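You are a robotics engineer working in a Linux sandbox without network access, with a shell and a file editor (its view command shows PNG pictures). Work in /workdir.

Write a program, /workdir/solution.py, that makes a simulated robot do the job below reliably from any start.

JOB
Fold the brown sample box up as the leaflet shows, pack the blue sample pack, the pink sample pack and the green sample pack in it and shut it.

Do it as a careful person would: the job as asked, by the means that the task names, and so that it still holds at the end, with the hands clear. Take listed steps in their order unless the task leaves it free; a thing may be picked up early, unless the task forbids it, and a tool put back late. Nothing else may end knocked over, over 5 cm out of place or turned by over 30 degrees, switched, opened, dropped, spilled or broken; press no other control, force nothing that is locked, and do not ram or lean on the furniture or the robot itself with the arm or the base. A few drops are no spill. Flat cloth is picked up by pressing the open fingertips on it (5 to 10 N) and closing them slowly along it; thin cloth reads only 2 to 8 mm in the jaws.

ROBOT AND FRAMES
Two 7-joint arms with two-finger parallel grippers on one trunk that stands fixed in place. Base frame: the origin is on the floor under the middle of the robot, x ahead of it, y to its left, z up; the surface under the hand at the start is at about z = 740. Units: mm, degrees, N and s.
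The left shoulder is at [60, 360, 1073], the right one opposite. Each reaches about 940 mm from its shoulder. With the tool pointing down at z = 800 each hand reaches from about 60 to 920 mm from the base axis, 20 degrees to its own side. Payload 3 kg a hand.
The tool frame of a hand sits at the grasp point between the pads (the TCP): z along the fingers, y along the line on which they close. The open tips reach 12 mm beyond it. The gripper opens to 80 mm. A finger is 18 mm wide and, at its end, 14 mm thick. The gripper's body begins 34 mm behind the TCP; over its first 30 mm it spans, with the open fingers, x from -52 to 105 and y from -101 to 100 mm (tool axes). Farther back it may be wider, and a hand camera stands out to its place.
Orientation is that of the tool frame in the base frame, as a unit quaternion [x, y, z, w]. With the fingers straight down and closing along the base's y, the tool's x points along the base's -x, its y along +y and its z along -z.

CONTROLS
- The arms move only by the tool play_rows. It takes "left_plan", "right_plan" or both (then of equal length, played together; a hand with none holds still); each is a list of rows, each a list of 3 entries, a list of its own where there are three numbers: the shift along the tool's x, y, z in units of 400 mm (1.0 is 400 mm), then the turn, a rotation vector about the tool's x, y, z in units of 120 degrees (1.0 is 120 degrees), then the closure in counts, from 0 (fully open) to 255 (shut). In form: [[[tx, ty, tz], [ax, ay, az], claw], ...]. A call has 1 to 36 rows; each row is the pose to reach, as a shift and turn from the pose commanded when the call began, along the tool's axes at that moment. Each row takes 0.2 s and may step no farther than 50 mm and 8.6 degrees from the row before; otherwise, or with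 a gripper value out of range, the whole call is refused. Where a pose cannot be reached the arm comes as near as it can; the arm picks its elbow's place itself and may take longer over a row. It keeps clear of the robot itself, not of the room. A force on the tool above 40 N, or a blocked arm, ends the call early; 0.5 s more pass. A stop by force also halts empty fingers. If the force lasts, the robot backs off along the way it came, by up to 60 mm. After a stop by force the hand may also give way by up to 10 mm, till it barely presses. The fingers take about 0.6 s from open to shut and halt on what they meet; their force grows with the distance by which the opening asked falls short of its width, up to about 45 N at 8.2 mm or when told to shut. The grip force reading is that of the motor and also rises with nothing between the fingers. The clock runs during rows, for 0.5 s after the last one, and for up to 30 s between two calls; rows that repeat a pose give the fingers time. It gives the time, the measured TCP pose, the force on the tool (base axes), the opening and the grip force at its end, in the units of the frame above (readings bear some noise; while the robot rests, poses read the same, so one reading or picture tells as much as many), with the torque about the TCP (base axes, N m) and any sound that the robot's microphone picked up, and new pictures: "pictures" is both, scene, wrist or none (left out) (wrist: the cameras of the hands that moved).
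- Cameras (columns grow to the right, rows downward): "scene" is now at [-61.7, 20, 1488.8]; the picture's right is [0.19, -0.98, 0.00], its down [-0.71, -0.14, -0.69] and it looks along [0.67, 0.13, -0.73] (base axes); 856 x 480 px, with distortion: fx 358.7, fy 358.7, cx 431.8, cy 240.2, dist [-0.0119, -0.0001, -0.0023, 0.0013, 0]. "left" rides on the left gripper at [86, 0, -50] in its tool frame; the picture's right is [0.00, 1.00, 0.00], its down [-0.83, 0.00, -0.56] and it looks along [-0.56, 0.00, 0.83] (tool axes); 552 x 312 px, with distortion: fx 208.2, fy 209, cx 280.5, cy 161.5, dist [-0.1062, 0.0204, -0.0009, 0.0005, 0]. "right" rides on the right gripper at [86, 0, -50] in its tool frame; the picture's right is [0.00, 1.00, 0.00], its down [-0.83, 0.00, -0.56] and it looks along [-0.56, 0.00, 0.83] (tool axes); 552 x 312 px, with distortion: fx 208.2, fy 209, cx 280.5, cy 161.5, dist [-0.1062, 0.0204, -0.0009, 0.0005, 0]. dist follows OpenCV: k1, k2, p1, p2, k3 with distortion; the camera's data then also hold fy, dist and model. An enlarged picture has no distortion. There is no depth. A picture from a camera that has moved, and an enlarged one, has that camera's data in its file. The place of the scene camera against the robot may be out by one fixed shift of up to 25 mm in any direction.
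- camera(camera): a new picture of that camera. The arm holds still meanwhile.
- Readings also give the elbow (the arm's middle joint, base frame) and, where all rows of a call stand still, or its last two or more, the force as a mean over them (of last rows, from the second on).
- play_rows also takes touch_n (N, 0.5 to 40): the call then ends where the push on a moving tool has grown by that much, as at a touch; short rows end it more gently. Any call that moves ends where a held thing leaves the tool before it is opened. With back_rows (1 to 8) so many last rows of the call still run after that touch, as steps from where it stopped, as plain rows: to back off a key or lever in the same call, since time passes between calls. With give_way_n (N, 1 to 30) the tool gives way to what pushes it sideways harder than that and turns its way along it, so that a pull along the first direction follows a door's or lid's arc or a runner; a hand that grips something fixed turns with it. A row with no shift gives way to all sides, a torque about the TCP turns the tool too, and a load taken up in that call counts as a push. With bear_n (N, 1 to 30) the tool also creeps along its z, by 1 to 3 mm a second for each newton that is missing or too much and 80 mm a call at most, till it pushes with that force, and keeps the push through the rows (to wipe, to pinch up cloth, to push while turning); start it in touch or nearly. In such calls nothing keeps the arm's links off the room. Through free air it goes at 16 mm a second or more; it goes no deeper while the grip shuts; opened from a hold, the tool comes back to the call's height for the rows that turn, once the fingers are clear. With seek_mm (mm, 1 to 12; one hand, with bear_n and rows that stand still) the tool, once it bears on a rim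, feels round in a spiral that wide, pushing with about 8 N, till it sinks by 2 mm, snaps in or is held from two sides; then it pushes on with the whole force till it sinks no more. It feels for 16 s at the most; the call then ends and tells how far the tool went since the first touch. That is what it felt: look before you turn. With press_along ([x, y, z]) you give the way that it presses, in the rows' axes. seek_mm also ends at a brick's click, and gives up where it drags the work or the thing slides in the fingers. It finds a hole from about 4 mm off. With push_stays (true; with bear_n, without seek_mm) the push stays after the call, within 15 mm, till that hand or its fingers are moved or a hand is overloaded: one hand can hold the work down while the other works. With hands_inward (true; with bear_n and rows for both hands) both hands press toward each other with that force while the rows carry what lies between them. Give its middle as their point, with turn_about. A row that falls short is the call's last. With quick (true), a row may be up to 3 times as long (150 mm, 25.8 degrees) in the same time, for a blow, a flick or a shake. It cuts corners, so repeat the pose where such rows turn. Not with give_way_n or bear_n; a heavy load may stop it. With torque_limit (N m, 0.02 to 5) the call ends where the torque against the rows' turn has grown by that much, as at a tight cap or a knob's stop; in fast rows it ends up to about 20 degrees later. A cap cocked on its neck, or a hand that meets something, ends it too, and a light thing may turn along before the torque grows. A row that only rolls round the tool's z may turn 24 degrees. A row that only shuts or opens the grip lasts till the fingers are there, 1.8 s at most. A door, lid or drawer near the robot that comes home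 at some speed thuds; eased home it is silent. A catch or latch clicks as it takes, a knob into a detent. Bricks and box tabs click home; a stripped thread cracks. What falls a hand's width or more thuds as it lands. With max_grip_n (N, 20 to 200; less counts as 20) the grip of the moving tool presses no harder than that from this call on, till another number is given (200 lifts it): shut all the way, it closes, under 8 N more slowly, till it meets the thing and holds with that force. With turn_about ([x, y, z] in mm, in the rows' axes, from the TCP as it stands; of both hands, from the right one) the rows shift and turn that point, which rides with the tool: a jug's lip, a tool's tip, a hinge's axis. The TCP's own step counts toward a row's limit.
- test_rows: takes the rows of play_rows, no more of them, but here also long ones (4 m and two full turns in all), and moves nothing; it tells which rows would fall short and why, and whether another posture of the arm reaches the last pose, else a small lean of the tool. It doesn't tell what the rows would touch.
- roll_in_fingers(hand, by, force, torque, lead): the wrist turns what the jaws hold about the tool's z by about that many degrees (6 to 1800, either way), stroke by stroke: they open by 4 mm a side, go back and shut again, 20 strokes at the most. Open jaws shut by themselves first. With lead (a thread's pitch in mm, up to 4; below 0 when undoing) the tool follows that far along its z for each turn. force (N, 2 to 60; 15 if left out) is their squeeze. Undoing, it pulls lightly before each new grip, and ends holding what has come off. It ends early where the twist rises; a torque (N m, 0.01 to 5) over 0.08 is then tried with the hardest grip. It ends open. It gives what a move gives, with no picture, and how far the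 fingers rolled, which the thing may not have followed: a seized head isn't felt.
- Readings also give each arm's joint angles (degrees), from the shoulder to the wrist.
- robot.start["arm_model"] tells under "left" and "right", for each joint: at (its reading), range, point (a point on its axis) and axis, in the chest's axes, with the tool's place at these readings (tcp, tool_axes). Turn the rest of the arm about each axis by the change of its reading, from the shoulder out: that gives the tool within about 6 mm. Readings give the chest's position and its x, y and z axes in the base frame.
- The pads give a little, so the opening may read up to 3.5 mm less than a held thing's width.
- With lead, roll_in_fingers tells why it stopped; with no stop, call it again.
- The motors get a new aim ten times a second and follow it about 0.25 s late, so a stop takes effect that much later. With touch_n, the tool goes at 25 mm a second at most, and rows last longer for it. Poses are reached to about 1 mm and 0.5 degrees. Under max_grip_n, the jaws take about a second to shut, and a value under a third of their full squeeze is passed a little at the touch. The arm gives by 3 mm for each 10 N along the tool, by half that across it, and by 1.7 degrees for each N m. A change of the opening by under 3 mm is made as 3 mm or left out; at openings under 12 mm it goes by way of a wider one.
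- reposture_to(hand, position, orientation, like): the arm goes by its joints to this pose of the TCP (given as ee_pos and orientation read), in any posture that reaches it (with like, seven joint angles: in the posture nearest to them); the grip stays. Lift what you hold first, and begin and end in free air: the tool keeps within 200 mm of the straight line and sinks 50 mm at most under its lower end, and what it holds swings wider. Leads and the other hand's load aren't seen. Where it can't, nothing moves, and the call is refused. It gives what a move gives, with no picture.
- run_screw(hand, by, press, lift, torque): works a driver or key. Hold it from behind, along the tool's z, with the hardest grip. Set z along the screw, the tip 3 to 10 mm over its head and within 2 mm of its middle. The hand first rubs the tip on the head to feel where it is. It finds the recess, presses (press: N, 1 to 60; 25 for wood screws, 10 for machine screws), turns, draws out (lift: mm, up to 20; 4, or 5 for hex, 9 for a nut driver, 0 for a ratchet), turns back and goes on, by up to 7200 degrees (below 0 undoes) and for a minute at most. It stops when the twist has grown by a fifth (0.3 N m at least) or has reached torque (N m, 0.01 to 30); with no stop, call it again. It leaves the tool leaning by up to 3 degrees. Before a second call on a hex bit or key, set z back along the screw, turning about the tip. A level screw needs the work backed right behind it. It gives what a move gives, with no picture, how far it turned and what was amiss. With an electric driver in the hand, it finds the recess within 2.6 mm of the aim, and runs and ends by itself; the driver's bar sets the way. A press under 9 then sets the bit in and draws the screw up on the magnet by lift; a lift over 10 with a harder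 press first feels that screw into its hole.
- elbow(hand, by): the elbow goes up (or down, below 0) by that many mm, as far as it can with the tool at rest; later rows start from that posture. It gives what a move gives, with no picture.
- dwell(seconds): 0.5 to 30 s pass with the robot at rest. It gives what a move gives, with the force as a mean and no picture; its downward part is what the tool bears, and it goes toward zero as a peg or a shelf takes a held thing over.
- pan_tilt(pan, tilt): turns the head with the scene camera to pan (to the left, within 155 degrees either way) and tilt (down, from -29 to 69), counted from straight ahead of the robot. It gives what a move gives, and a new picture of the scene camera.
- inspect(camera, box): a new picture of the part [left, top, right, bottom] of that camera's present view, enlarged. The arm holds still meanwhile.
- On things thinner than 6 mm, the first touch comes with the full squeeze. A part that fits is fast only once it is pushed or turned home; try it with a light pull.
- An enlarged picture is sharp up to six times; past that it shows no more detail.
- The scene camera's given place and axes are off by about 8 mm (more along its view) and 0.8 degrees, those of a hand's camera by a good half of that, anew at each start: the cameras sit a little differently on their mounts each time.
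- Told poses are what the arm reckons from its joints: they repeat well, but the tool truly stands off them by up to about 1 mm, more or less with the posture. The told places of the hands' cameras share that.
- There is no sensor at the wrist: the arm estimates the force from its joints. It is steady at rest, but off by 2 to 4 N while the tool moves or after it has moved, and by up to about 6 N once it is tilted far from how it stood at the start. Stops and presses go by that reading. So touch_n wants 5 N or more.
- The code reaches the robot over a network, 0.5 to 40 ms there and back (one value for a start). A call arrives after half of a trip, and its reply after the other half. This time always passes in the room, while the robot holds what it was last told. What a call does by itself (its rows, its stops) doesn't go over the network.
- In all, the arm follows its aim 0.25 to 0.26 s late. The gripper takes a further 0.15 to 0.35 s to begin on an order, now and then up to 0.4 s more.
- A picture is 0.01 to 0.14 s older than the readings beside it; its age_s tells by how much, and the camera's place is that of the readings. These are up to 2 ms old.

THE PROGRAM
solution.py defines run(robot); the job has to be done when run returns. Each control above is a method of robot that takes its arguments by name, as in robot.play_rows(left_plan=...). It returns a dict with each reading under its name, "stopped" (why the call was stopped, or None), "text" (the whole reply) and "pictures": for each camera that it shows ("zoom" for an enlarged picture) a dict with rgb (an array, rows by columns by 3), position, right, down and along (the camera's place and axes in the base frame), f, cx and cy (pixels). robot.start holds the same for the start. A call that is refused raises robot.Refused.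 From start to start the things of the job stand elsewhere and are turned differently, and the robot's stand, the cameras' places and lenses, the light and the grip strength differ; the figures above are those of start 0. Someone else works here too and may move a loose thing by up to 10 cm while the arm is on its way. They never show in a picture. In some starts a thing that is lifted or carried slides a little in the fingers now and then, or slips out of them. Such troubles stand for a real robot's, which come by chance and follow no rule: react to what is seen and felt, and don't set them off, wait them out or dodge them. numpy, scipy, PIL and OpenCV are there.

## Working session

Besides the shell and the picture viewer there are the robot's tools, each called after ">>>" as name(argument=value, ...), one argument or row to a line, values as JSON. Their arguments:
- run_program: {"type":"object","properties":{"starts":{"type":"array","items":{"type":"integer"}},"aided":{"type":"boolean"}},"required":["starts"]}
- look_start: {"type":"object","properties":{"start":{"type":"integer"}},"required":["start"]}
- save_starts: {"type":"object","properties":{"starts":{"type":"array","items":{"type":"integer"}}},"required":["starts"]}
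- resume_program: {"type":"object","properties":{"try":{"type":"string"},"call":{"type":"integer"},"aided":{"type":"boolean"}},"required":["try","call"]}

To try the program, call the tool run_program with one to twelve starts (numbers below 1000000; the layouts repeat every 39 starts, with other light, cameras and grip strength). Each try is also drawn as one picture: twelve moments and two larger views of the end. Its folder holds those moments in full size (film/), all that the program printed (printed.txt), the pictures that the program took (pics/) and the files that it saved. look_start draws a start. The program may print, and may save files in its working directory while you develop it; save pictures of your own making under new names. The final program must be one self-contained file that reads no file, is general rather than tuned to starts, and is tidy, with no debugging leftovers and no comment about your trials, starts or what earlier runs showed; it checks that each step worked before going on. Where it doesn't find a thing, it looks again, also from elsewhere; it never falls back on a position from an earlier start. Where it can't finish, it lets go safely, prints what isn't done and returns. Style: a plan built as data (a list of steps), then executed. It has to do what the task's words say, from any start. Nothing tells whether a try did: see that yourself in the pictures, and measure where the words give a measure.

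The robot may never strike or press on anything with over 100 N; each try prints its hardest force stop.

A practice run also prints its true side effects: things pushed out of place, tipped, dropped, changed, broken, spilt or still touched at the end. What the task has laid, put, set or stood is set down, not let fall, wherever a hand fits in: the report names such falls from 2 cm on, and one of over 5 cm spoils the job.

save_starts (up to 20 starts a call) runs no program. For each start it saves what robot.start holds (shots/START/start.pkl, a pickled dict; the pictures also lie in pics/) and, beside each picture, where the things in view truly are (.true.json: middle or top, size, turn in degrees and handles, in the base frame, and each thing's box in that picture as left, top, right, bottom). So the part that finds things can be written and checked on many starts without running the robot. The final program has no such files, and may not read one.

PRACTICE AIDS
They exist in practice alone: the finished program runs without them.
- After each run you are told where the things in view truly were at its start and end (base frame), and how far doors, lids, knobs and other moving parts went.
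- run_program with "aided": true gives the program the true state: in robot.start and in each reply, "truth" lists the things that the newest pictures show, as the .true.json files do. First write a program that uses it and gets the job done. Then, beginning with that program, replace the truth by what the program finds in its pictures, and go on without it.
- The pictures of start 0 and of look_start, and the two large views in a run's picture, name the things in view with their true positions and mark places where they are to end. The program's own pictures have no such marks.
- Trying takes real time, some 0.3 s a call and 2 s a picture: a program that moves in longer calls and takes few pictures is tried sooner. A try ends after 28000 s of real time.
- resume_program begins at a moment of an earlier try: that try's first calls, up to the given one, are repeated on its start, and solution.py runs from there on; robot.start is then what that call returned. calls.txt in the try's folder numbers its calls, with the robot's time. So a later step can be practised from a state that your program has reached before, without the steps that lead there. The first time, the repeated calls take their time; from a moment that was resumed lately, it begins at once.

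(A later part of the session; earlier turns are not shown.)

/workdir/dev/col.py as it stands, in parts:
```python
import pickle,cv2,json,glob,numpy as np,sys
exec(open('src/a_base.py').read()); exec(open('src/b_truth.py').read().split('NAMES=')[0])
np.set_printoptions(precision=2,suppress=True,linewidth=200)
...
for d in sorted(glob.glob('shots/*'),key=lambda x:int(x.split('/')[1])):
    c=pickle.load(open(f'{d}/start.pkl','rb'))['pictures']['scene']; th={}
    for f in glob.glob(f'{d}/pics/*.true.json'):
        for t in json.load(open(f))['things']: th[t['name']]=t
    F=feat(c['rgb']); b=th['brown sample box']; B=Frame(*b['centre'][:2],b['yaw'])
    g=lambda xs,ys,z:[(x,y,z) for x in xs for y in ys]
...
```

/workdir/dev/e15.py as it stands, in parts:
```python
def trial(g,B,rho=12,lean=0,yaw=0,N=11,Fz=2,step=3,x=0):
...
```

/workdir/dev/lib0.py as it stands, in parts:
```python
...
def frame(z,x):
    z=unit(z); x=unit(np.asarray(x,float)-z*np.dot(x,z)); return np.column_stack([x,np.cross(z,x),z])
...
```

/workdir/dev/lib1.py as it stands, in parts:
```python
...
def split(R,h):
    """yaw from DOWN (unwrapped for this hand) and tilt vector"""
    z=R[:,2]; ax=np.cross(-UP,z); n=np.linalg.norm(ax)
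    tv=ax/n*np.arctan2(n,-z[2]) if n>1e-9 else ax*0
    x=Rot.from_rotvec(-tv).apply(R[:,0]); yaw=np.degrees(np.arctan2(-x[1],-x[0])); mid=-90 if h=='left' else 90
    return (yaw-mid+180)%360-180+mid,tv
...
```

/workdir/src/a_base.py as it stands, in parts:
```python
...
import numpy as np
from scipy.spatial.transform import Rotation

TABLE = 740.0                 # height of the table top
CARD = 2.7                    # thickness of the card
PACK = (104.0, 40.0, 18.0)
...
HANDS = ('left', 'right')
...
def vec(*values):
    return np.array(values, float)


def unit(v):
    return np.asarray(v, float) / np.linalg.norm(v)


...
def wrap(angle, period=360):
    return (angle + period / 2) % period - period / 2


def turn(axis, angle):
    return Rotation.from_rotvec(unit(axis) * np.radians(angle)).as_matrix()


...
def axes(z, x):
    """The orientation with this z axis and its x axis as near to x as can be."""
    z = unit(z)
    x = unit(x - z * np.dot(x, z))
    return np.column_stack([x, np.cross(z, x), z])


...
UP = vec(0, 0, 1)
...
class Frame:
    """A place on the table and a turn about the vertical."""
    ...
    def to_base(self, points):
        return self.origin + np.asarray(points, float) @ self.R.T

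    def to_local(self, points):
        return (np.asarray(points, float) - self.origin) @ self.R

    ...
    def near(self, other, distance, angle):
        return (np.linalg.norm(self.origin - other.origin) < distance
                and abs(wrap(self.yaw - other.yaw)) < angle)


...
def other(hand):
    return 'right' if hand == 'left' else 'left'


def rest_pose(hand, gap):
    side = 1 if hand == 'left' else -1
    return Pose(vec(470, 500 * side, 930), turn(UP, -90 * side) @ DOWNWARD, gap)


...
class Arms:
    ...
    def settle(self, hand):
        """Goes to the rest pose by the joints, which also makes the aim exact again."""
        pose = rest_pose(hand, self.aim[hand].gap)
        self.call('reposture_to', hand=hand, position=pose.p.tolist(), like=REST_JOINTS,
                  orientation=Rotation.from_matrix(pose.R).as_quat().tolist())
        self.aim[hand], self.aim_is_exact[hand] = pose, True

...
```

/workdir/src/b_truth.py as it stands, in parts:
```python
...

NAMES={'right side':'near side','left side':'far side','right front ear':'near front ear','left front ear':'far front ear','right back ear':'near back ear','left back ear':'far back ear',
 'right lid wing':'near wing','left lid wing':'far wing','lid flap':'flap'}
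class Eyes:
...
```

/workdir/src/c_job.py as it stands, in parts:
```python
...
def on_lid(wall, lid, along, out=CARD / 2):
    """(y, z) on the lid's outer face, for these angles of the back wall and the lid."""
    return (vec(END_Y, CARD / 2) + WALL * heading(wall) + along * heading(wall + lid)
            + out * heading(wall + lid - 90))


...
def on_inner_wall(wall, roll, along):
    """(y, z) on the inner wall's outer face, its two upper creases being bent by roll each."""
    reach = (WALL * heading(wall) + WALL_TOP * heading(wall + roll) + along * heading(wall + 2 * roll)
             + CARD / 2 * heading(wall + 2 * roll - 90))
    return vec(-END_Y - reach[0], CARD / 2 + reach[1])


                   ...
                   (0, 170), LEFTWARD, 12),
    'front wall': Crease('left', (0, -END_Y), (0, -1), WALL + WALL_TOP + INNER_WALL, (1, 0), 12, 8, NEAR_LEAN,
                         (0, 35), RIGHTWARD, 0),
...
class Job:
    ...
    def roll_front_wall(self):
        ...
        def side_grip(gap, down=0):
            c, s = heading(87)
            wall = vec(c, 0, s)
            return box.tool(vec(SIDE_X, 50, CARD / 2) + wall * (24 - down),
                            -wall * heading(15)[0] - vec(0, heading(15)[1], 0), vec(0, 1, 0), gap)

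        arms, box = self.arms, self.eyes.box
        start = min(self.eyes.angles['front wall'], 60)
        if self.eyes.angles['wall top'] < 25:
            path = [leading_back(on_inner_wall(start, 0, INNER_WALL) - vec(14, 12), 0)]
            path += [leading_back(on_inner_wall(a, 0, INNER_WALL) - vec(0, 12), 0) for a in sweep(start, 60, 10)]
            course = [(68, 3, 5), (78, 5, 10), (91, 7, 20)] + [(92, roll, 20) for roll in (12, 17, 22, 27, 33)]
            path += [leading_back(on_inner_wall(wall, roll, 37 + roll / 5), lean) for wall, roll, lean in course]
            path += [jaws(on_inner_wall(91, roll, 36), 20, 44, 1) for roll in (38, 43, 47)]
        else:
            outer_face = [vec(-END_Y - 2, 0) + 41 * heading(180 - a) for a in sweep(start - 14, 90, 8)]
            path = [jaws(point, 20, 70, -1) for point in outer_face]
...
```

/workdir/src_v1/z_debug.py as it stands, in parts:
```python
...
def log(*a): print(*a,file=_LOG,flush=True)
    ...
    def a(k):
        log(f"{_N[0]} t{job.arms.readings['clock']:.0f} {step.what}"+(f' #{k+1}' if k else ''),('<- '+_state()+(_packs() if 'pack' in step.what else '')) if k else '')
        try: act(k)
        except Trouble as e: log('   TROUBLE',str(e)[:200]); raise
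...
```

View /workdir/m.png

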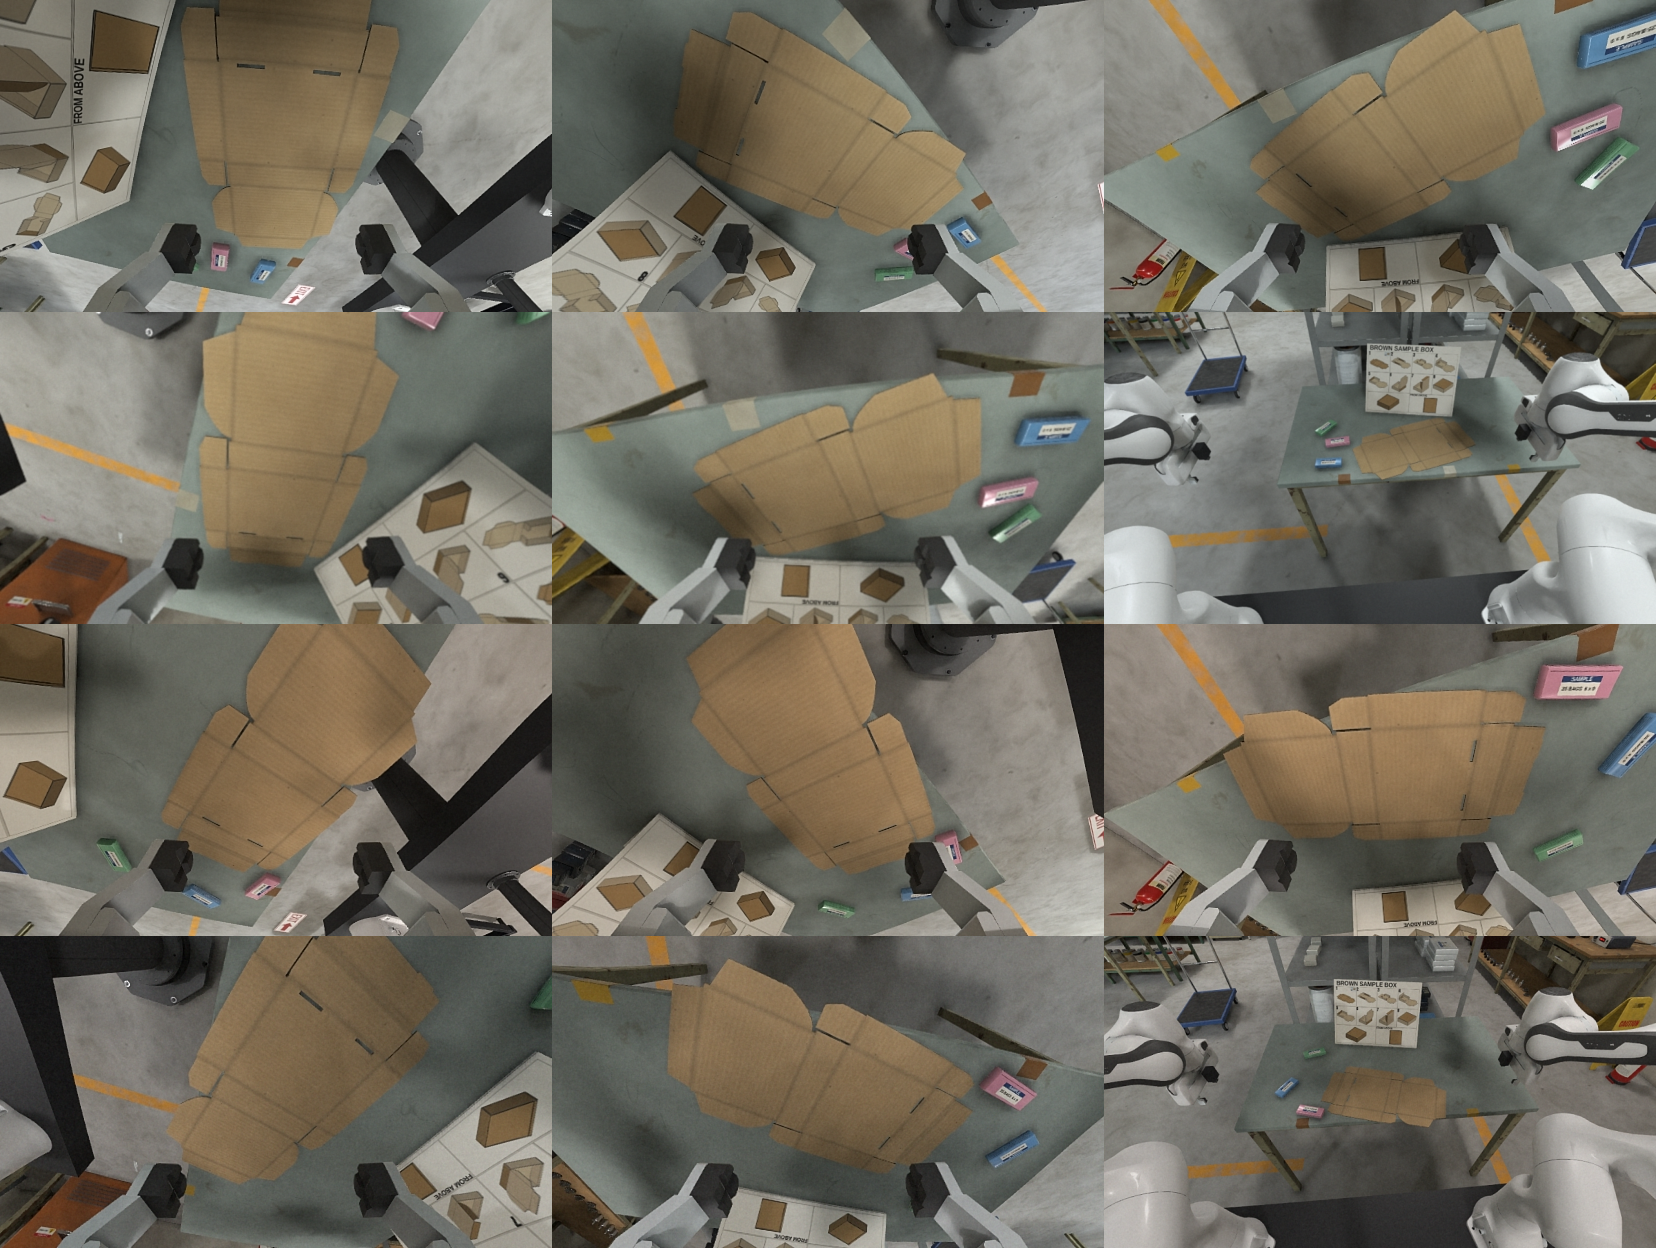

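```bash
cd /workdir; cat > src/b_eyes.py <<'E'


# ------------------------------------------------------------------------- model of the box

def mirrored(outline):
    return [(-x, y) for x, y in outline]


def symmetric(half):
    return half + mirrored(half[::-1])


def both_sides(name, parent, outline):
    """A pair of panels; {} in the parent's name stands for the side."""
    return {f'{side} {name}': (parent.format(side), points)
            for side, points in (('near', outline), ('far', mirrored(outline)))}


# Each panel's parent and its outline on the flat blank, from one end of its crease to the other.
OUTLINES = {
    'floor': (None, symmetric([(91.5, -81.6), (91.5, 81.6)])),
    **both_sides('side', 'floor', [(91.5, -78.2), (139.6, -78.2), (139.6, 78.2), (91.5, 78.2)]),
    **both_sides('front ear', '{} side', [(93.5, -78.2), (93.5, -136.7), (127.7, -136.7), (137.7, -116.7), (137.7, -78.2)]),
    **both_sides('back ear', '{} side', [(93.5, 78.2), (93.5, 132.2), (127.7, 132.2), (137.7, 112.2), (137.7, 78.2)]),
    'front wall': ('floor', symmetric([(93, -81.6), (93, -129.7)])),
    'wall top': ('front wall', symmetric([(88.5, -129.7), (88.5, -136.5)])),
    'inner wall': ('wall top', symmetric([(88.5, -136.5), (86, -184.5)])),
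    'back wall': ('floor', symmetric([(91.5, 81.6), (91.5, 129.7)])),
    'lid': ('back wall', symmetric([(87, 129.7), (87, 282.7)])),
    **both_sides('wing', 'lid', [(87, 136), (101, 142), (116, 159), (126.5, 180), (126.5, 262), (87, 275)]),
    'flap': ('lid', symmetric([(81, 282.7), (70, 322)])),
}


class Panel:
    """A convex piece of the blank, in the box frame as it lies flat."""

    def __init__(self, parent, outline):
        points = np.array([(x, y, CARD / 2) for x, y in outline])
        edges = np.roll(points, -1, axis=0) - points
        normals = np.cross(edges, UP) / np.linalg.norm(edges, axis=1, keepdims=True)
        self.normals = normals * np.sign(normals[0] @ (points[0] - points.mean(0)))
        self.limits = (self.normals * points).sum(1)
        self.parent, self.hinge = parent, points[0]
        self.axis = np.cross(UP, self.normals[-1])
        self.corners = np.concatenate([points - UP * CARD / 2, points + UP * CARD / 2])
        samples = [(start + unit(edge) * way, normal) for start, edge, normal in zip(points, edges, self.normals)
                   for way in np.arange(RIM_STEP / 2, np.linalg.norm(edge), RIM_STEP)]
        self.rim, self.outward = map(np.array, zip(*samples))

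    def contains(self, points):
        return (points @ self.normals.T < self.limits).all(1)

    def rim_clear_of(self, panels, distance):
        """The points of the rim, and their normals, that have none of these panels so far beyond them."""
        free = ~np.any([panel.contains(self.rim + self.outward * distance) for panel in panels], axis=0)
        return self.rim[free], self.outward[free]


RIM_STEP = 2.5
PANELS = {name: Panel(*entry) for name, entry in OUTLINES.items()}
HINGES = list(PANELS)[1:]
CUT_EDGES = {name: panel.rim_clear_of([p for n, p in PANELS.items() if n == panel.parent or p.parent == name], 0.3)
             for name, panel in PANELS.items()}
BLANK_OUTLINE = [np.concatenate(part) for part in zip(*(p.rim_clear_of(PANELS.values(), 9) for p in PANELS.values()))]


def placed_panels(box, angles):
    """Turn and shift that take each panel from the flat blank to the base frame."""
    places = {'floor': (box.R, box.origin)}
    for name in HINGES:
        panel = PANELS[name]
        (R, shift), fold = places[panel.parent], turn(panel.axis, angles[name])
        places[name] = R @ fold, shift + R @ (panel.hinge - fold @ panel.hinge)
    return places


def solids(places):
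    return [PANELS[name].corners @ R.T + shift for name, (R, shift) in places.items()]


def visible_cut_edges(places, eye):
    """Points on the cut edges that can be seen from eye, and how squarely each one is seen."""
    points = np.concatenate([CUT_EDGES[name][0] @ R.T + shift for name, (R, shift) in places.items()])
    normals = np.concatenate([CUT_EDGES[name][1] @ R.T for name, (R, _) in places.items()])
    rays = (eye - points) / np.linalg.norm(eye - points, axis=1, keepdims=True)
    facing = (rays * normals).sum(1)
    points, rays, facing = points[facing > 0], rays[facing > 0], facing[facing > 0]
    for name, (R, shift) in places.items():
        start, way = (points - shift) @ R, rays @ R
        length = (CARD / 2 - start[:, 2]) / (way[:, 2] + 1e-9)
        facing[(length > 0.5) & PANELS[name].contains(start + way * length[:, None])] = 0
    return points, facing


class Pack(Frame):
    """A pack whose middle lies z over the table; it may rest on a narrow face."""

    def __init__(self, x, y, yaw, z=PACK[2] / 2, on_edge=False):
        super().__init__(x, y, yaw)
        self.z, self.on_edge = z, on_edge
        self.width, self.height = PACK[:0:-1] if on_edge else PACK[1:]

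    def corners(self):
        signs = [(a, b, c) for a in (-1, 1) for b in (-1, 1) for c in (-1, 1)]
        return self.to_base(signs * (vec(PACK[0], self.width, self.height) / 2 - 0.7) + UP * self.z)


# ---------------------------------------------------------------------------------- pictures

# A tint is a pair of log colour ratios, which shade and exposure leave alone; these count from the table's.
TINT_AXES = np.array([(0.75, 1), (-1, 0), (0.25, -1)], np.float32)
TABLE_TINT = (-0.06, 0.02)
TINTS = {'table': (0, 0), 'card': (0.12, 0.5), 'blue': (-0.11, -0.52), 'pink': (0.32, 0.22), 'green': (-0.24, -0.09)}

GRID = 4.0       # mm per cell in a map of the table
MAP_X, MAP_Y = np.meshgrid(np.arange(150, 1100, GRID), np.arange(-900, 750, GRID), indexing='ij')


def sample(image, pixels, outside=0.0):
    pixels = np.asarray(pixels, np.float32)
    grid = pixels if pixels.ndim == 3 else pixels[None]
    return cv2.remap(image, grid, None, cv2.INTER_LINEAR, borderValue=outside).reshape(pixels.shape[:-1] + image.shape[2:])


def filled(shape, outlines):
    """A mask of the convex hulls of these sets of pixels."""
    mask = np.zeros(shape, np.uint8)
    for pixels in outlines:
        cv2.fillConvexPoly(mask, cv2.convexHull((np.clip(pixels, -4000, 4000) * 16).astype(np.int32)), 1, shift=4)
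    return mask


def disc(radius):
    return cv2.getStructuringElement(cv2.MORPH_ELLIPSE, (2 * radius + 1,) * 2)


def climb(score, start, steps, halvings=3):
    """Searches along one value after the other, in ever smaller steps; gives the best values and their score."""
    values, best = np.array(start, float), score(start)
    for level in range(halvings + 1):
        for _ in range(6):
            before = best
            for step in np.diag(steps) / 2 ** level:
                for sign in (1, -1):
                    while (trial := score(values + sign * step)) > best:
                        values, best = values + sign * step, trial
            if best == before:
                break
    return values, best


class Camera:
    """What is learnt about a camera: how it sits on its mount (shift, then turn) and the tint it gives the table."""

    def __init__(self, spread):
        self.spread, self.error, self.tint = np.repeat(spread, 3), np.zeros(6), vec(*TABLE_TINT)


class View:
    """A picture without distortion, and the camera that took it."""

    def __init__(self, picture, camera):
        self.camera, rgb = camera, picture['rgb']
        self.K = np.array([(picture['f'], 0, picture['cx']), (0, picture.get('fy', picture['f']), picture['cy']), (0, 0, 1)])
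        if 'dist' in picture:
            rgb = cv2.undistort(rgb, self.K, vec(*picture['dist']))
        self.told_place = vec(*picture['position'])
        self.told_axes = np.column_stack([picture[axis] for axis in ('right', 'down', 'along')])
        levels = np.log(cv2.GaussianBlur(rgb.astype(np.float32), (0, 0), 0.8) + 4)
        self.shape, self.light, self.tint = rgb.shape[:2], levels.mean(2), levels @ TINT_AXES
        self.correct(camera.error)

    def correct(self, error):
        self.eye = self.told_place + self.told_axes @ error[:3]
        self.axes = self.told_axes @ Rotation.from_rotvec(np.radians(error[3:])).as_matrix()

    def project(self, points):
        rays = (points - self.eye) @ self.axes @ self.K.T
        return rays[..., :2] / np.maximum(rays[..., 2:], 1)

    def on_level(self, rays, height):
        return self.eye + rays * (TABLE + height - self.eye[2]) / np.minimum(rays[..., 2:], -1e-3)

    def points_at(self, pixels, height):
        return self.on_level(np.insert(pixels, 2, 1, axis=-1) @ np.linalg.inv(self.K).T @ self.axes.T, height)

    def from_above(self, image, height=0):
        return sample(image, self.project(np.dstack([MAP_X, MAP_Y, np.full_like(MAP_X, TABLE + height)])))

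    def likeness(self, name):
        """From 1 for pixels of this tint to -1 for those of another one."""
        tint = self.tint - self.camera.tint.astype(np.float32)
        off = {n: np.hypot(tint[..., 0] - a, tint[..., 1] - b) for n, (a, b) in TINTS.items()}
        own, size = off.pop(name), np.hypot(*TINTS[name])
        rival = np.minimum(np.min(list(off.values()), axis=0), size)
        return np.clip((rival - own) / size * 1.6, -1, 1).astype(np.float32)

    def covered(self, bodies):
        return filled(self.shape, [self.project(corners) for corners in bodies])


# ---------------------------------------------------------------------------- finding the box

def search_table(view, angles, near, yaws):
    """Where on the table a box of this shape covers most card, to a few mm and degrees."""
    half = int(360 / GRID)
    card = np.pad(view.from_above(view.likeness('card')), half)
    best = (-np.inf, near)
    for yaw in yaws:
        shadows = [view.on_level(corners - view.eye, 0) - near.origin
                   for corners in solids(placed_panels(Frame(near.x, near.y, yaw), angles))]
        stencil = filled((2 * half + 1,) * 2, [points[:, 1::-1] / GRID + half for points in shadows])
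        _, score, _, (column, line) = cv2.minMaxLoc(cv2.matchTemplate(card, stencil.astype(np.float32), cv2.TM_CCORR))
        if score > best[0]:
            best = (score, Frame(MAP_X[line, column], MAP_Y[line, column], yaw))
    return best


class BoxMatcher:
    """Scores a box against an enlarged picture: card within its outline, dark flutes along its cut edges."""

    def __init__(self, view):
        self.view, self.card = view, view.likeness('card')
        dark = cv2.morphologyEx(view.light, cv2.MORPH_BLACKHAT, disc(3))
        self.flutes = cv2.GaussianBlur(np.minimum(dark, 0.8), (0, 0), 1.0) - 0.1

    def score(self, box, angles):
        places = placed_panels(box, angles)
        mask = self.view.covered(solids(places))
        points, facing = visible_cut_edges(places, self.view.eye)
        edges = sample(self.flutes, self.view.project(points)) @ np.minimum(2 * facing, 1)
        return cv2.mean(self.card, mask)[0] * cv2.countNonZero(mask) + 80 * edges

    def refine(self, box, angles, names, step):
        def unpack(values):
            return Frame(*values[:3]), {**angles, **dict(zip(names, values[3:]))}

        values, score = climb(lambda v: self.score(*unpack(v)), [box.x, box.y, box.yaw] + [angles[n] for n in names],
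                              step * vec(1, 1, 0.5, *[1.5] * len(names)), 2)
        return (score, *unpack(values))

    def fit(self, box, angles, loose):
        """Each loose panel is tried at all angles, and taken to be at another one only for a clear gain."""
        score, box, angles = self.refine(box, angles, [], 3)
        for name in loose:
            trials = [{**angles, name: angle} for angle in np.arange(0, 112, 2.5)]
            gains = [self.score(box, trial) - 8 * min(abs(trial[name] - angles[name]), 20) for trial in trials]
            if max(gains) > score:
                angles = trials[np.argmax(gains)]
                score = self.score(box, angles)
        return self.refine(box, angles, loose, 1)


def outline_in(view, blank, reach_px):
    """Points of the flat blank's outline, with the place and the normal of the edge that the view shows for each."""
    points, outward = BLANK_OUTLINE
    hidden_face = ((view.eye - blank.to_base(points)) * (outward @ blank.R.T)).sum(1) < 0
    points = points + UP * CARD / 2 * hidden_face[:, None]
    pixels = view.project(blank.to_base(points))
    along = view.project(blank.to_base(points + np.cross(UP, outward))) - pixels
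    normals = along[:, ::-1] * (1, -1) / np.linalg.norm(along, axis=1, keepdims=True)
    normals *= np.sign(((view.project(blank.to_base(points + outward)) - pixels) * normals).sum(1, keepdims=True))
    ways = np.linspace(-reach_px, reach_px, 41)
    profiles = sample(view.likeness('card'), pixels[:, None] + ways[:, None] * normals[:, None], np.nan)
    clean = (profiles[:, :5].mean(1) > 0.4) & (profiles[:, -5:].mean(1) < -0.4) & np.isfinite(profiles).all(1)
    edge = pixels + normals * reach_px * profiles.mean(1, keepdims=True)
    return points[clean], edge[clean], normals[clean]


def calibrate(views, blanks):
    """Finds the blank's place and each camera's error together, from the outline in all the views."""
    cameras = list(dict.fromkeys(view.camera for view in views))
    spread = np.concatenate([camera.spread for camera in cameras])

    def misses(values):
        blank, errors = Frame(*values[:3]), dict(zip(cameras, values[3:].reshape(-1, 6)))
        found = [values[3:] / spread]
        for view, (points, edge, normals) in zip(views, outlines):
            view.correct(errors[view.camera])
            off = ((view.project(blank.to_base(points)) - edge) * normals).sum(1)
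            found.append(0.5 * off / (1 + off ** 2) ** 0.25)
        return np.concatenate(found)

    values = np.concatenate([(blanks[-1].x, blanks[-1].y, blanks[-1].yaw)] + [camera.error for camera in cameras])
    for reach_px in (9, 5, 4):
        outlines = [outline_in(view, blank, reach_px) for view, blank in zip(views, blanks)]
        values = least_squares(misses, values).x
        miss = np.sqrt(np.mean(misses(values) ** 2))
        blanks = [Frame(*values[:3])] * len(views)
    for camera, error in zip(cameras, values[3:].reshape(-1, 6)):
        camera.error = error
    return blanks[0], miss, [len(o[0]) for o in outlines]
E
sed -i 's/^from scipy.spatial.transform import Rotation/from scipy.optimize import least_squares\nfrom scipy.spatial.transform import Rotation/' src/a_base.py
cat > dev/off.py <<'E'
import pickle,glob,time,sys,os
os.chdir('/workdir')
exec(open('src/a_base.py').read()); exec(open('src/b_eyes.py').read())
np.set_printoptions(precision=1,suppress=True,linewidth=200)
NAMES={'right side':'near side','left side':'far side','right front ear':'near front ear','left front ear':'far front ear','right back ear':'near back ear','left back ear':'far back ear',
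 'right lid wing':'near wing','left lid wing':'far wing','lid flap':'flap'}
ab=lambda n:''.join(w[0] for w in n.split()).upper()
def load(run):
    R=[]
    for f in sorted(glob.glob(glob.glob(f'runs/{run}')[0]+'/p*.pkl')):
        d=pickle.load(open(f,'rb')); d['cam']=list(d['pictures'])[0]; R.append(d)
    return R
def pic(d):
    c=dict(d['pictures'][d['cam']]); c['rgb']=cv2.imdecode(c['rgb'],1); return c
def tbox(d): b=d['truth']['brown sample box']; return Frame(*b['centre'][:2],b['yaw'])
def tang(d):
    o=dict.fromkeys(HINGES,0.)
    for n,t in d['truth'].items():
        if 'now' in t: n=n.replace('brown sample box ',''); o[NAMES.get(n,n)]=t['now']
    return o
def parked(d): return all(np.linalg.norm(d['aim'][h][0]-rest_pose(h,0).p)<2 for h in HANDS)
def err(a,b): return vec(a.x-b.x,a.y-b.y,wrap(a.yaw-b.yaw))
FLAT=dict.fromkeys(HINGES,0.)
def calib(R,verbose=False):
    cams={'scene':Camera((15,.8)),'left':Camera((4,.45)),'right':Camera((4,.45))}; cams['zoom']=cams['scene']
    S=[d for d in R if d['step']=='start']
    wide=View(pic([d for d in S if d['cam']=='scene'][-1]),cams['scene'])
    sc,b=search_table(wide,FLAT,Frame(600,-100,0),np.arange(0,360,3.))
    views=[];blanks=[]
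    for d in [[d for d in S if d['cam']=='zoom'][-1]]+[d for d in S if d['cam'] in HANDS]:
        v=View(pic(d),cams[d['cam']]); s,bb=search_table(v,FLAT,b,b.yaw+np.arange(-4,5,1.))
        v.camera.tint=np.median(v.tint[v.covered(solids(placed_panels(bb,FLAT)))>0],0)-TINTS['card']
        views.append(v); blanks.append(bb)
        if verbose: print(d['cam'],round(s),err(bb,tbox(S[-1])),v.camera.tint*100)
    b,miss,n=calibrate(views,blanks)
    if verbose: print('calib',err(b,tbox(S[-1])),round(miss,3),n,*[cams[k].error for k in ('scene','left','right')])
    return cams,b,views
def overlay(d,v,box,angles,im=None,col=(0,255,0)):
    if im is None:
        c=pic(d); im=c['rgb']
        if 'dist' in c: im=cv2.undistort(im,v.K,c['dist'])
        im=np.ascontiguousarray(im[...,::-1])
    pl=placed_panels(box,angles); m=v.covered(solids(pl)); e=cv2.morphologyEx(m,cv2.MORPH_GRADIENT,np.ones((2,2),'u1'))>0; im[e]=col
    p,f=visible_cut_edges(pl,v.eye)
    for u in v.project(p[f>0.1][::2]): cv2.circle(im,(int(round(u[0])),int(round(u[1]))),0,(0,0,255),-1)
    return im
E
cat > dev/v1.py <<'E'
exec(open('/workdir/dev/off.py').read())
ims=[]
for run in ('069_start0','069_start8','069_start20','069_start24'):
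    R=load(run); t=time.time(); cams,b,views=calib(R,True); print(run,time.time()-t)
    d=[d for d in R if d['step']=='start' and d['cam']=='zoom'][-1]
    ims.append(overlay(d,views[0],b,FLAT))
cv2.imwrite('m.png',np.vstack([np.hstack(ims[:2]),np.hstack(ims[2:])]))
E
python3 dev/v1.py
```

```text
zoom 7609 [30. 18.  0.] [-5.6  1. ]
right 7370 [10. -6. -1.] [-4.4  4.5]
right 7152 [  2. -10.  -1.] [-4.4  4.4]
right 7471 [-6. -6. -1.] [-4.5  4. ]
left 6539 [-6. -2.  0.] [-6.1 -2. ]
left 7819 [  2. -10.   0.] [-5.9 -1.6]
calib [ 1.3 -2.1 -0.4] 0.258 [578, 511, 499, 570, 488, 601] [10.8 11.2  3.6 -0.5  0.6  0.7] [4.6 2.3 7.6 0.1 0.5 0.5] [ 3.1  4.1  2.4 -0.   0.5 -0.4]
069_start0 1.6035645008087158
zoom 6415 [ -2. -21.   0.] [-6.9 -3.3]
right 3869 [ 6. -5.  0.] [-9.6 -8. ]
right 7147 [ 2. -1.  0.] [-9.4 -8.8]
right 7341 [-2. -1.  1.] [-9.2 -9.4]
left 5894 [ 2. -5.  0.] [-6.8 -4.6]
left 7649 [ 6. -5.  0.] [-6.9 -4.5]
calib [0.5 0.8 0.3] 0.246 [613, 506, 591, 608, 596, 565] [ 5.9  2.5 24.3  0.2 -1.  -0.3] [-0.1 -1.8  2.7  0.3  0.4  0.2] [ 3.4 -0.1 -0.9 -0.1 -0.1 -0. ]
069_start8 1.3879802227020264
zoom 5500 [28. -3.  1.] [-9.3 -6.1]
right 5410 [ 0. -7.  0.] [-8.2 -3.3]
right 7317 [ 0. -3.  1.] [-8.5 -3.6]
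right 7388 [0. 1. 1.] [-8.8 -4.1]
left 6649 [0. 1. 1.] [-8.  -1.8]
left 7539 [0. 1. 1.] [-8.1 -2. ]
calib [ 0.6 -0.6  0.6] 0.22 [568, 498, 596, 603, 526, 583] [ 0.   5.5 20.3 -0.6  0.1  0.3] [-3.5  1.1  1.9  0.2  0.4  0.3] [ 0.2  1.5 -0.5 -0.1  0.1 -0.2]
069_start20 1.184737205505371
zoom 7885 [  9. -16.   0.] [-8.4  9.1]
right 7233 [ 1. -4.  1.] [-6.4 12.1]
right 7054 [-3.  0.  1.] [-6.5 12. ]
right 7068 [1. 4. 1.] [-6.6 12.1]
left 7634 [ -3. -12.   0.] [-6.6 12.3]
left 7763 [ 5. -8.  1.] [-6.5 12.7]
calib [0.8 0.5 0.5] 0.229 [562, 513, 597, 572, 484, 590] [-0.9  1.6  1.9 -0.2 -0.8  0.2] [ 5.2 -1.9  2.5  0.1  0.5 -0. ] [-3.1  1.7 -3.9 -0.1  0.1  0.5]
069_start24 1.1695556640625
```

View /workdir/m.png

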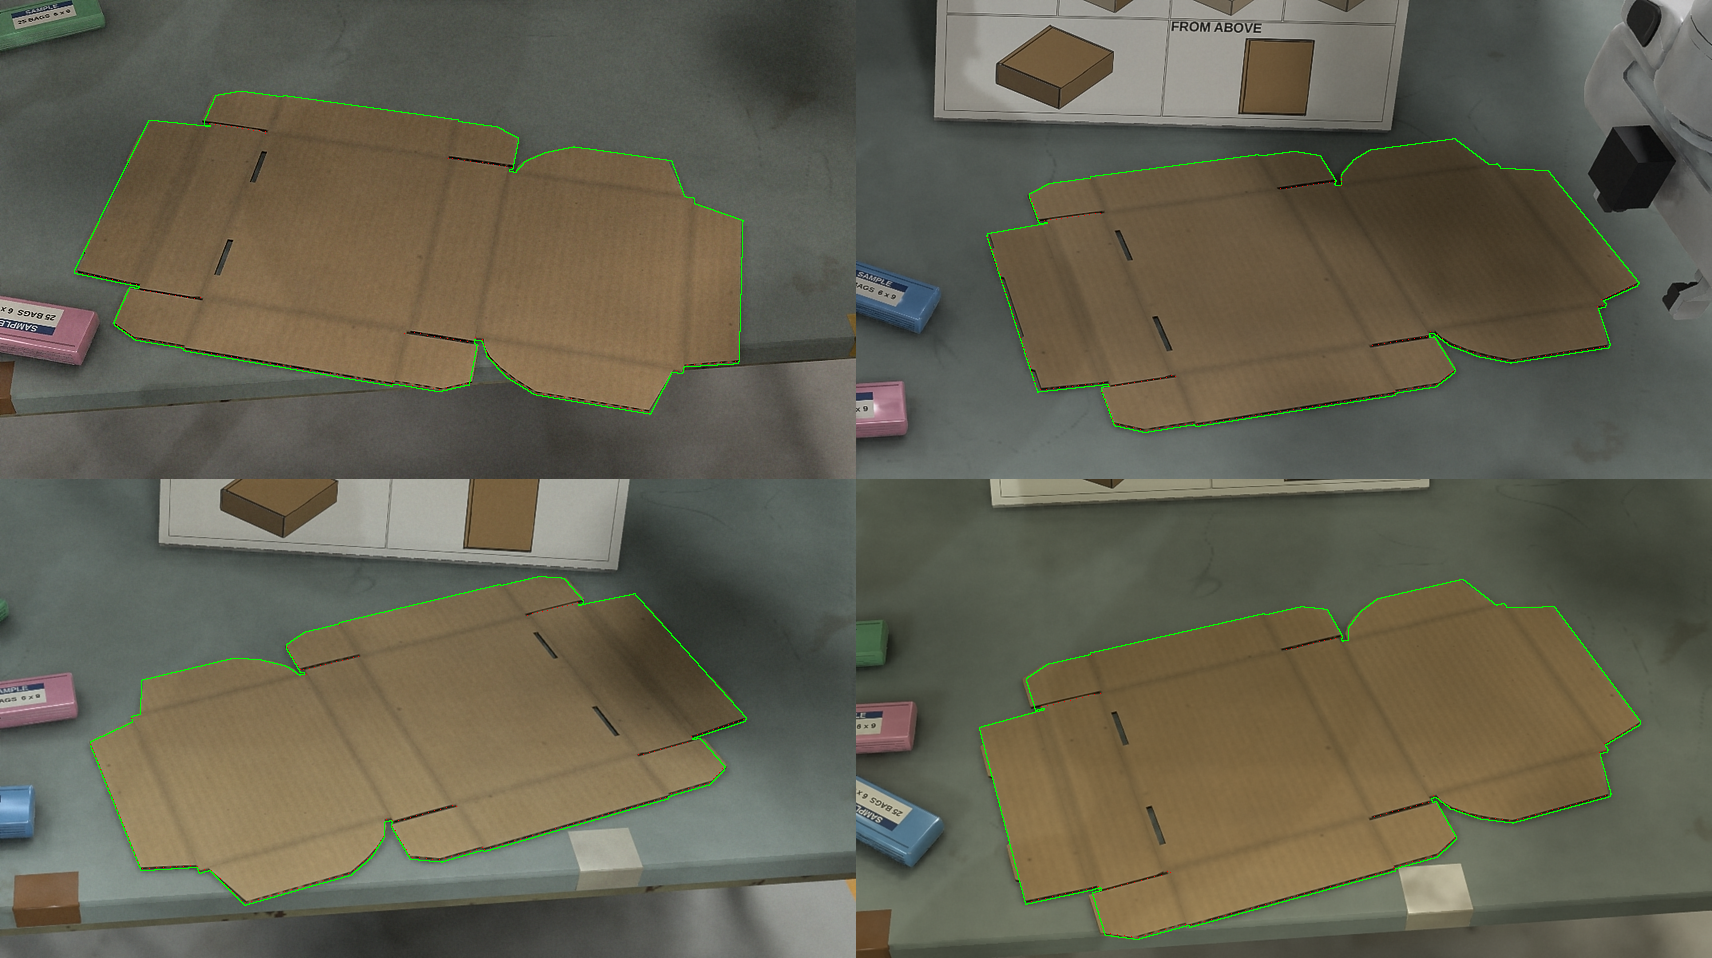

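```bash
cd /workdir; cat > dev/v2.py <<'E'
exec(open('/workdir/dev/off.py').read())
import matplotlib
E
python3 dev/v2.py 2>&1 | tail -1; cat > dev/v2.py <<'E'
exec(open('/workdir/dev/off.py').read())
ims=[]
for run in ('069_start0','069_start8','069_start20','069_start24'):
    R=load(run); cams,b,views=calib(R)
    d=[d for d in R if d['step']=='start'][-1]
    print({ab(n.replace('brown sample box ','')):tuple(b.to_local(t['centre']).round(1)[:2].tolist()) for n,t in d['truth'].items() if 'box ' in n})
    Y,X=np.meshgrid(np.arange(-200,335,1/3),np.arange(-150,150,1/3)); P=b.to_base(np.dstack([X,Y,X*0+CARD]))
    acc=0;w=0
    for v in views:
        l=sample(v.likeness('card'),v.project(P),np.nan); ok=np.isfinite(l)*1./np.linalg.norm(P-v.eye,axis=2)**2*v.K[0,0]**2; acc=acc+np.nan_to_num(l)*ok; w=w+ok
    ims.append(acc/w)
im=cv2.cvtColor(((np.mean(ims,0)+1)*127).astype('u1'),cv2.COLOR_GRAY2BGR)
for n,(p,o) in OUTLINES.items():
    cv2.polylines(im,[np.array([((y+200)*3*16,(x+150)*3*16) for x,y in o]).astype('i4')],True,(0,0,255),1,cv2.LINE_AA,4)
cv2.imwrite('m.png',im)
E
python3 dev/v2.py
```

```text
ModuleNotFoundError: No module named 'matplotlib'Traceback (most recent call last):
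  File "/workdir/dev/v2.py", line 6, in <module>
    print({ab(n.replace('brown sample box ','')):tuple(b.to_local(t['centre']).round(1)[:2].tolist()) for n,t in d['truth'].items() if 'box ' in n})
                                                                  ~^^^^^^^^^^
KeyError: 'centre'
```

View /workdir/m.png

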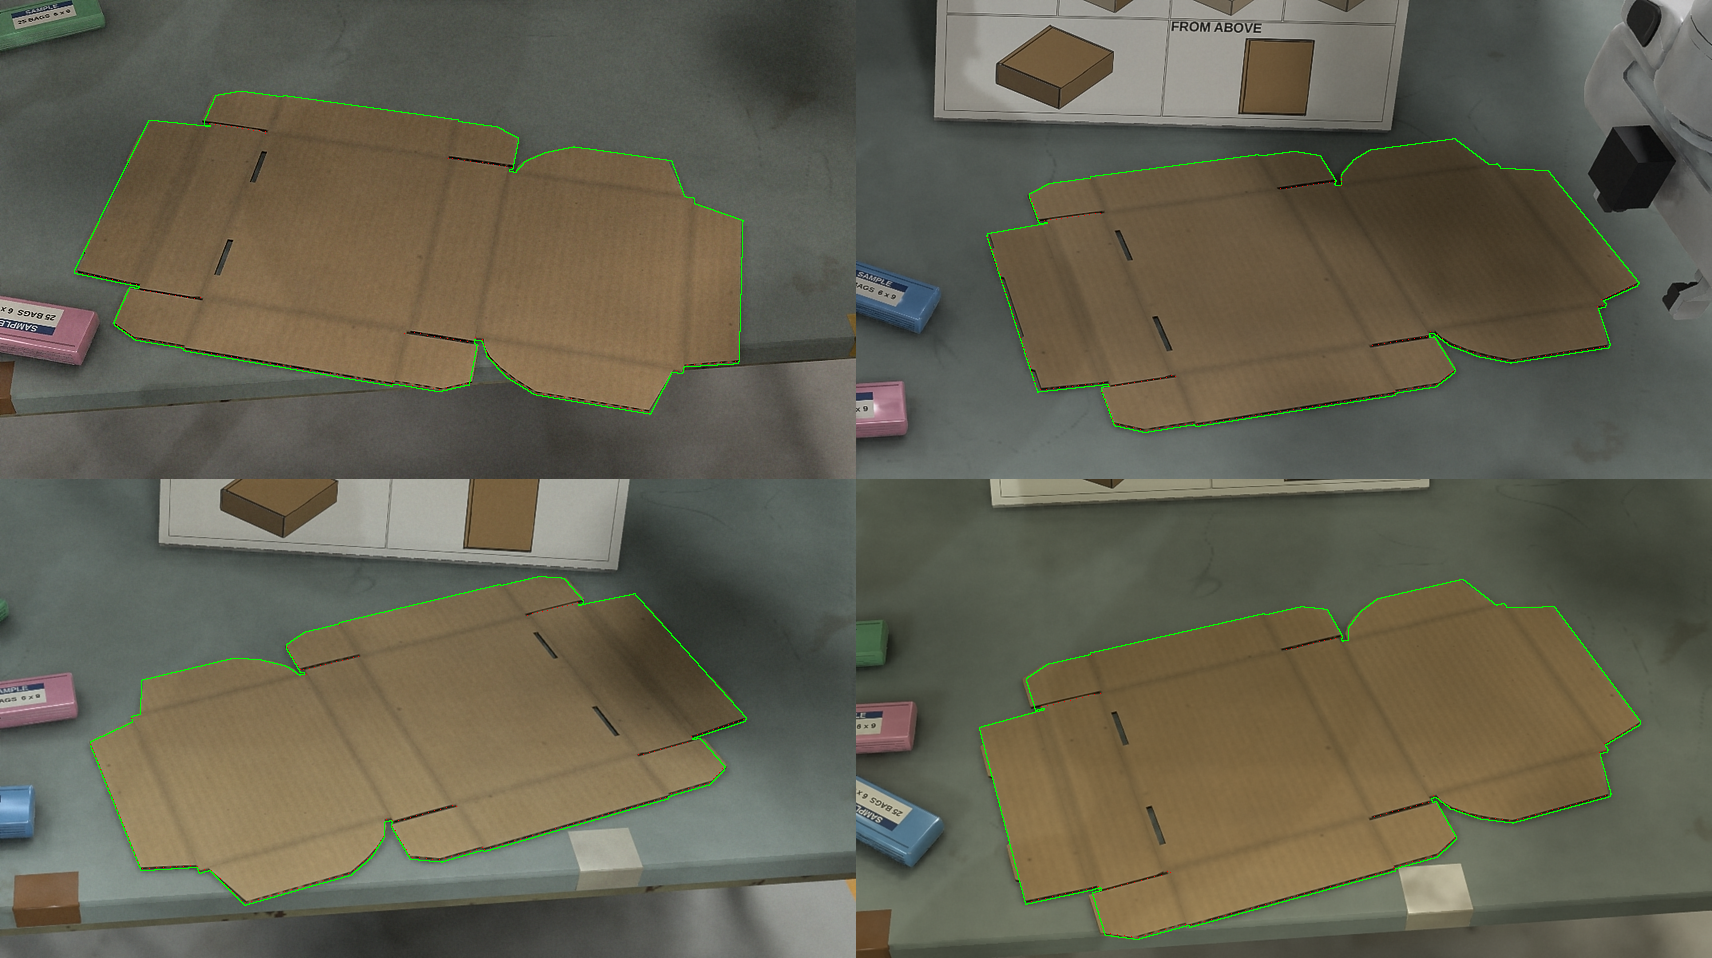

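```bash
cd /workdir; sed -i "s/if 'box ' in n})/if 'box ' in n and 'centre' in t})/" dev/v2.py; python3 dev/v2.py
```

```text
{'BW': (0.8, 104.4), 'LBE': (-114.4, 102.8), 'L': (0.6, 204.4), 'LLW': (-104.7, 207.8), 'LS': (-113.7, -2.3), 'RBE': (116.7, 104.1), 'RLW': (105.8, 208.3), 'LF': (0.2, 301.3), 'RS': (117.4, -1.0), 'RFE': (117.7, -108.2), 'IW': (3.1, -161.8), 'FW': (2.5, -106.7), 'LFE': (-113.4, -109.6), 'WT': (2.5, -134.9)}
{'RBE': (116.7, 104.9), 'RS': (116.5, 0.1), 'BW': (1.0, 106.5), 'RLW': (106.8, 209.0), 'L': (1.6, 206.2), 'RFE': (115.9, -107.7), 'LBE': (-115.0, 106.2), 'FW': (0.3, -105.1), 'LF': (1.8, 303.0), 'LLW': (-103.8, 209.6), 'LS': (-115.3, 0.4), 'WT': (-0.2, -132.2), 'IW': (0.4, -159.5), 'LFE': (-114.8, -106.6)}
{'LBE': (-115.0, 107.5), 'LS': (-116.4, 2.0), 'LLW': (-104.6, 211.5), 'LFE': (-116.5, -106.0), 'BW': (0.0, 106.5), 'L': (1.1, 206.9), 'FW': (-1.0, -105.0), 'WT': (-1.2, -132.0), 'LF': (2.0, 303.2), 'IW': (-1.5, -158.9), 'RBE': (116.0, 105.2), 'RS': (115.7, 0.4), 'RFE': (114.7, -107.3), 'RLW': (106.7, 209.6)}
{'BW': (0.3, 105.3), 'RS': (115.9, -0.5), 'FW': (0.3, -105.5), 'LS': (-115.3, 0.3), 'RBE': (116.5, 105.3), 'WT': (-0.2, -133.1), 'LBE': (-114.9, 105.1), 'RFE': (116.0, -107.5), 'IW': (-0.4, -159.8), 'LFE': (-115.4, -107.6), 'L': (0.7, 206.0), 'LF': (1.2, 302.5), 'RLW': (106.5, 209.5), 'LLW': (-104.3, 209.5)}
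```

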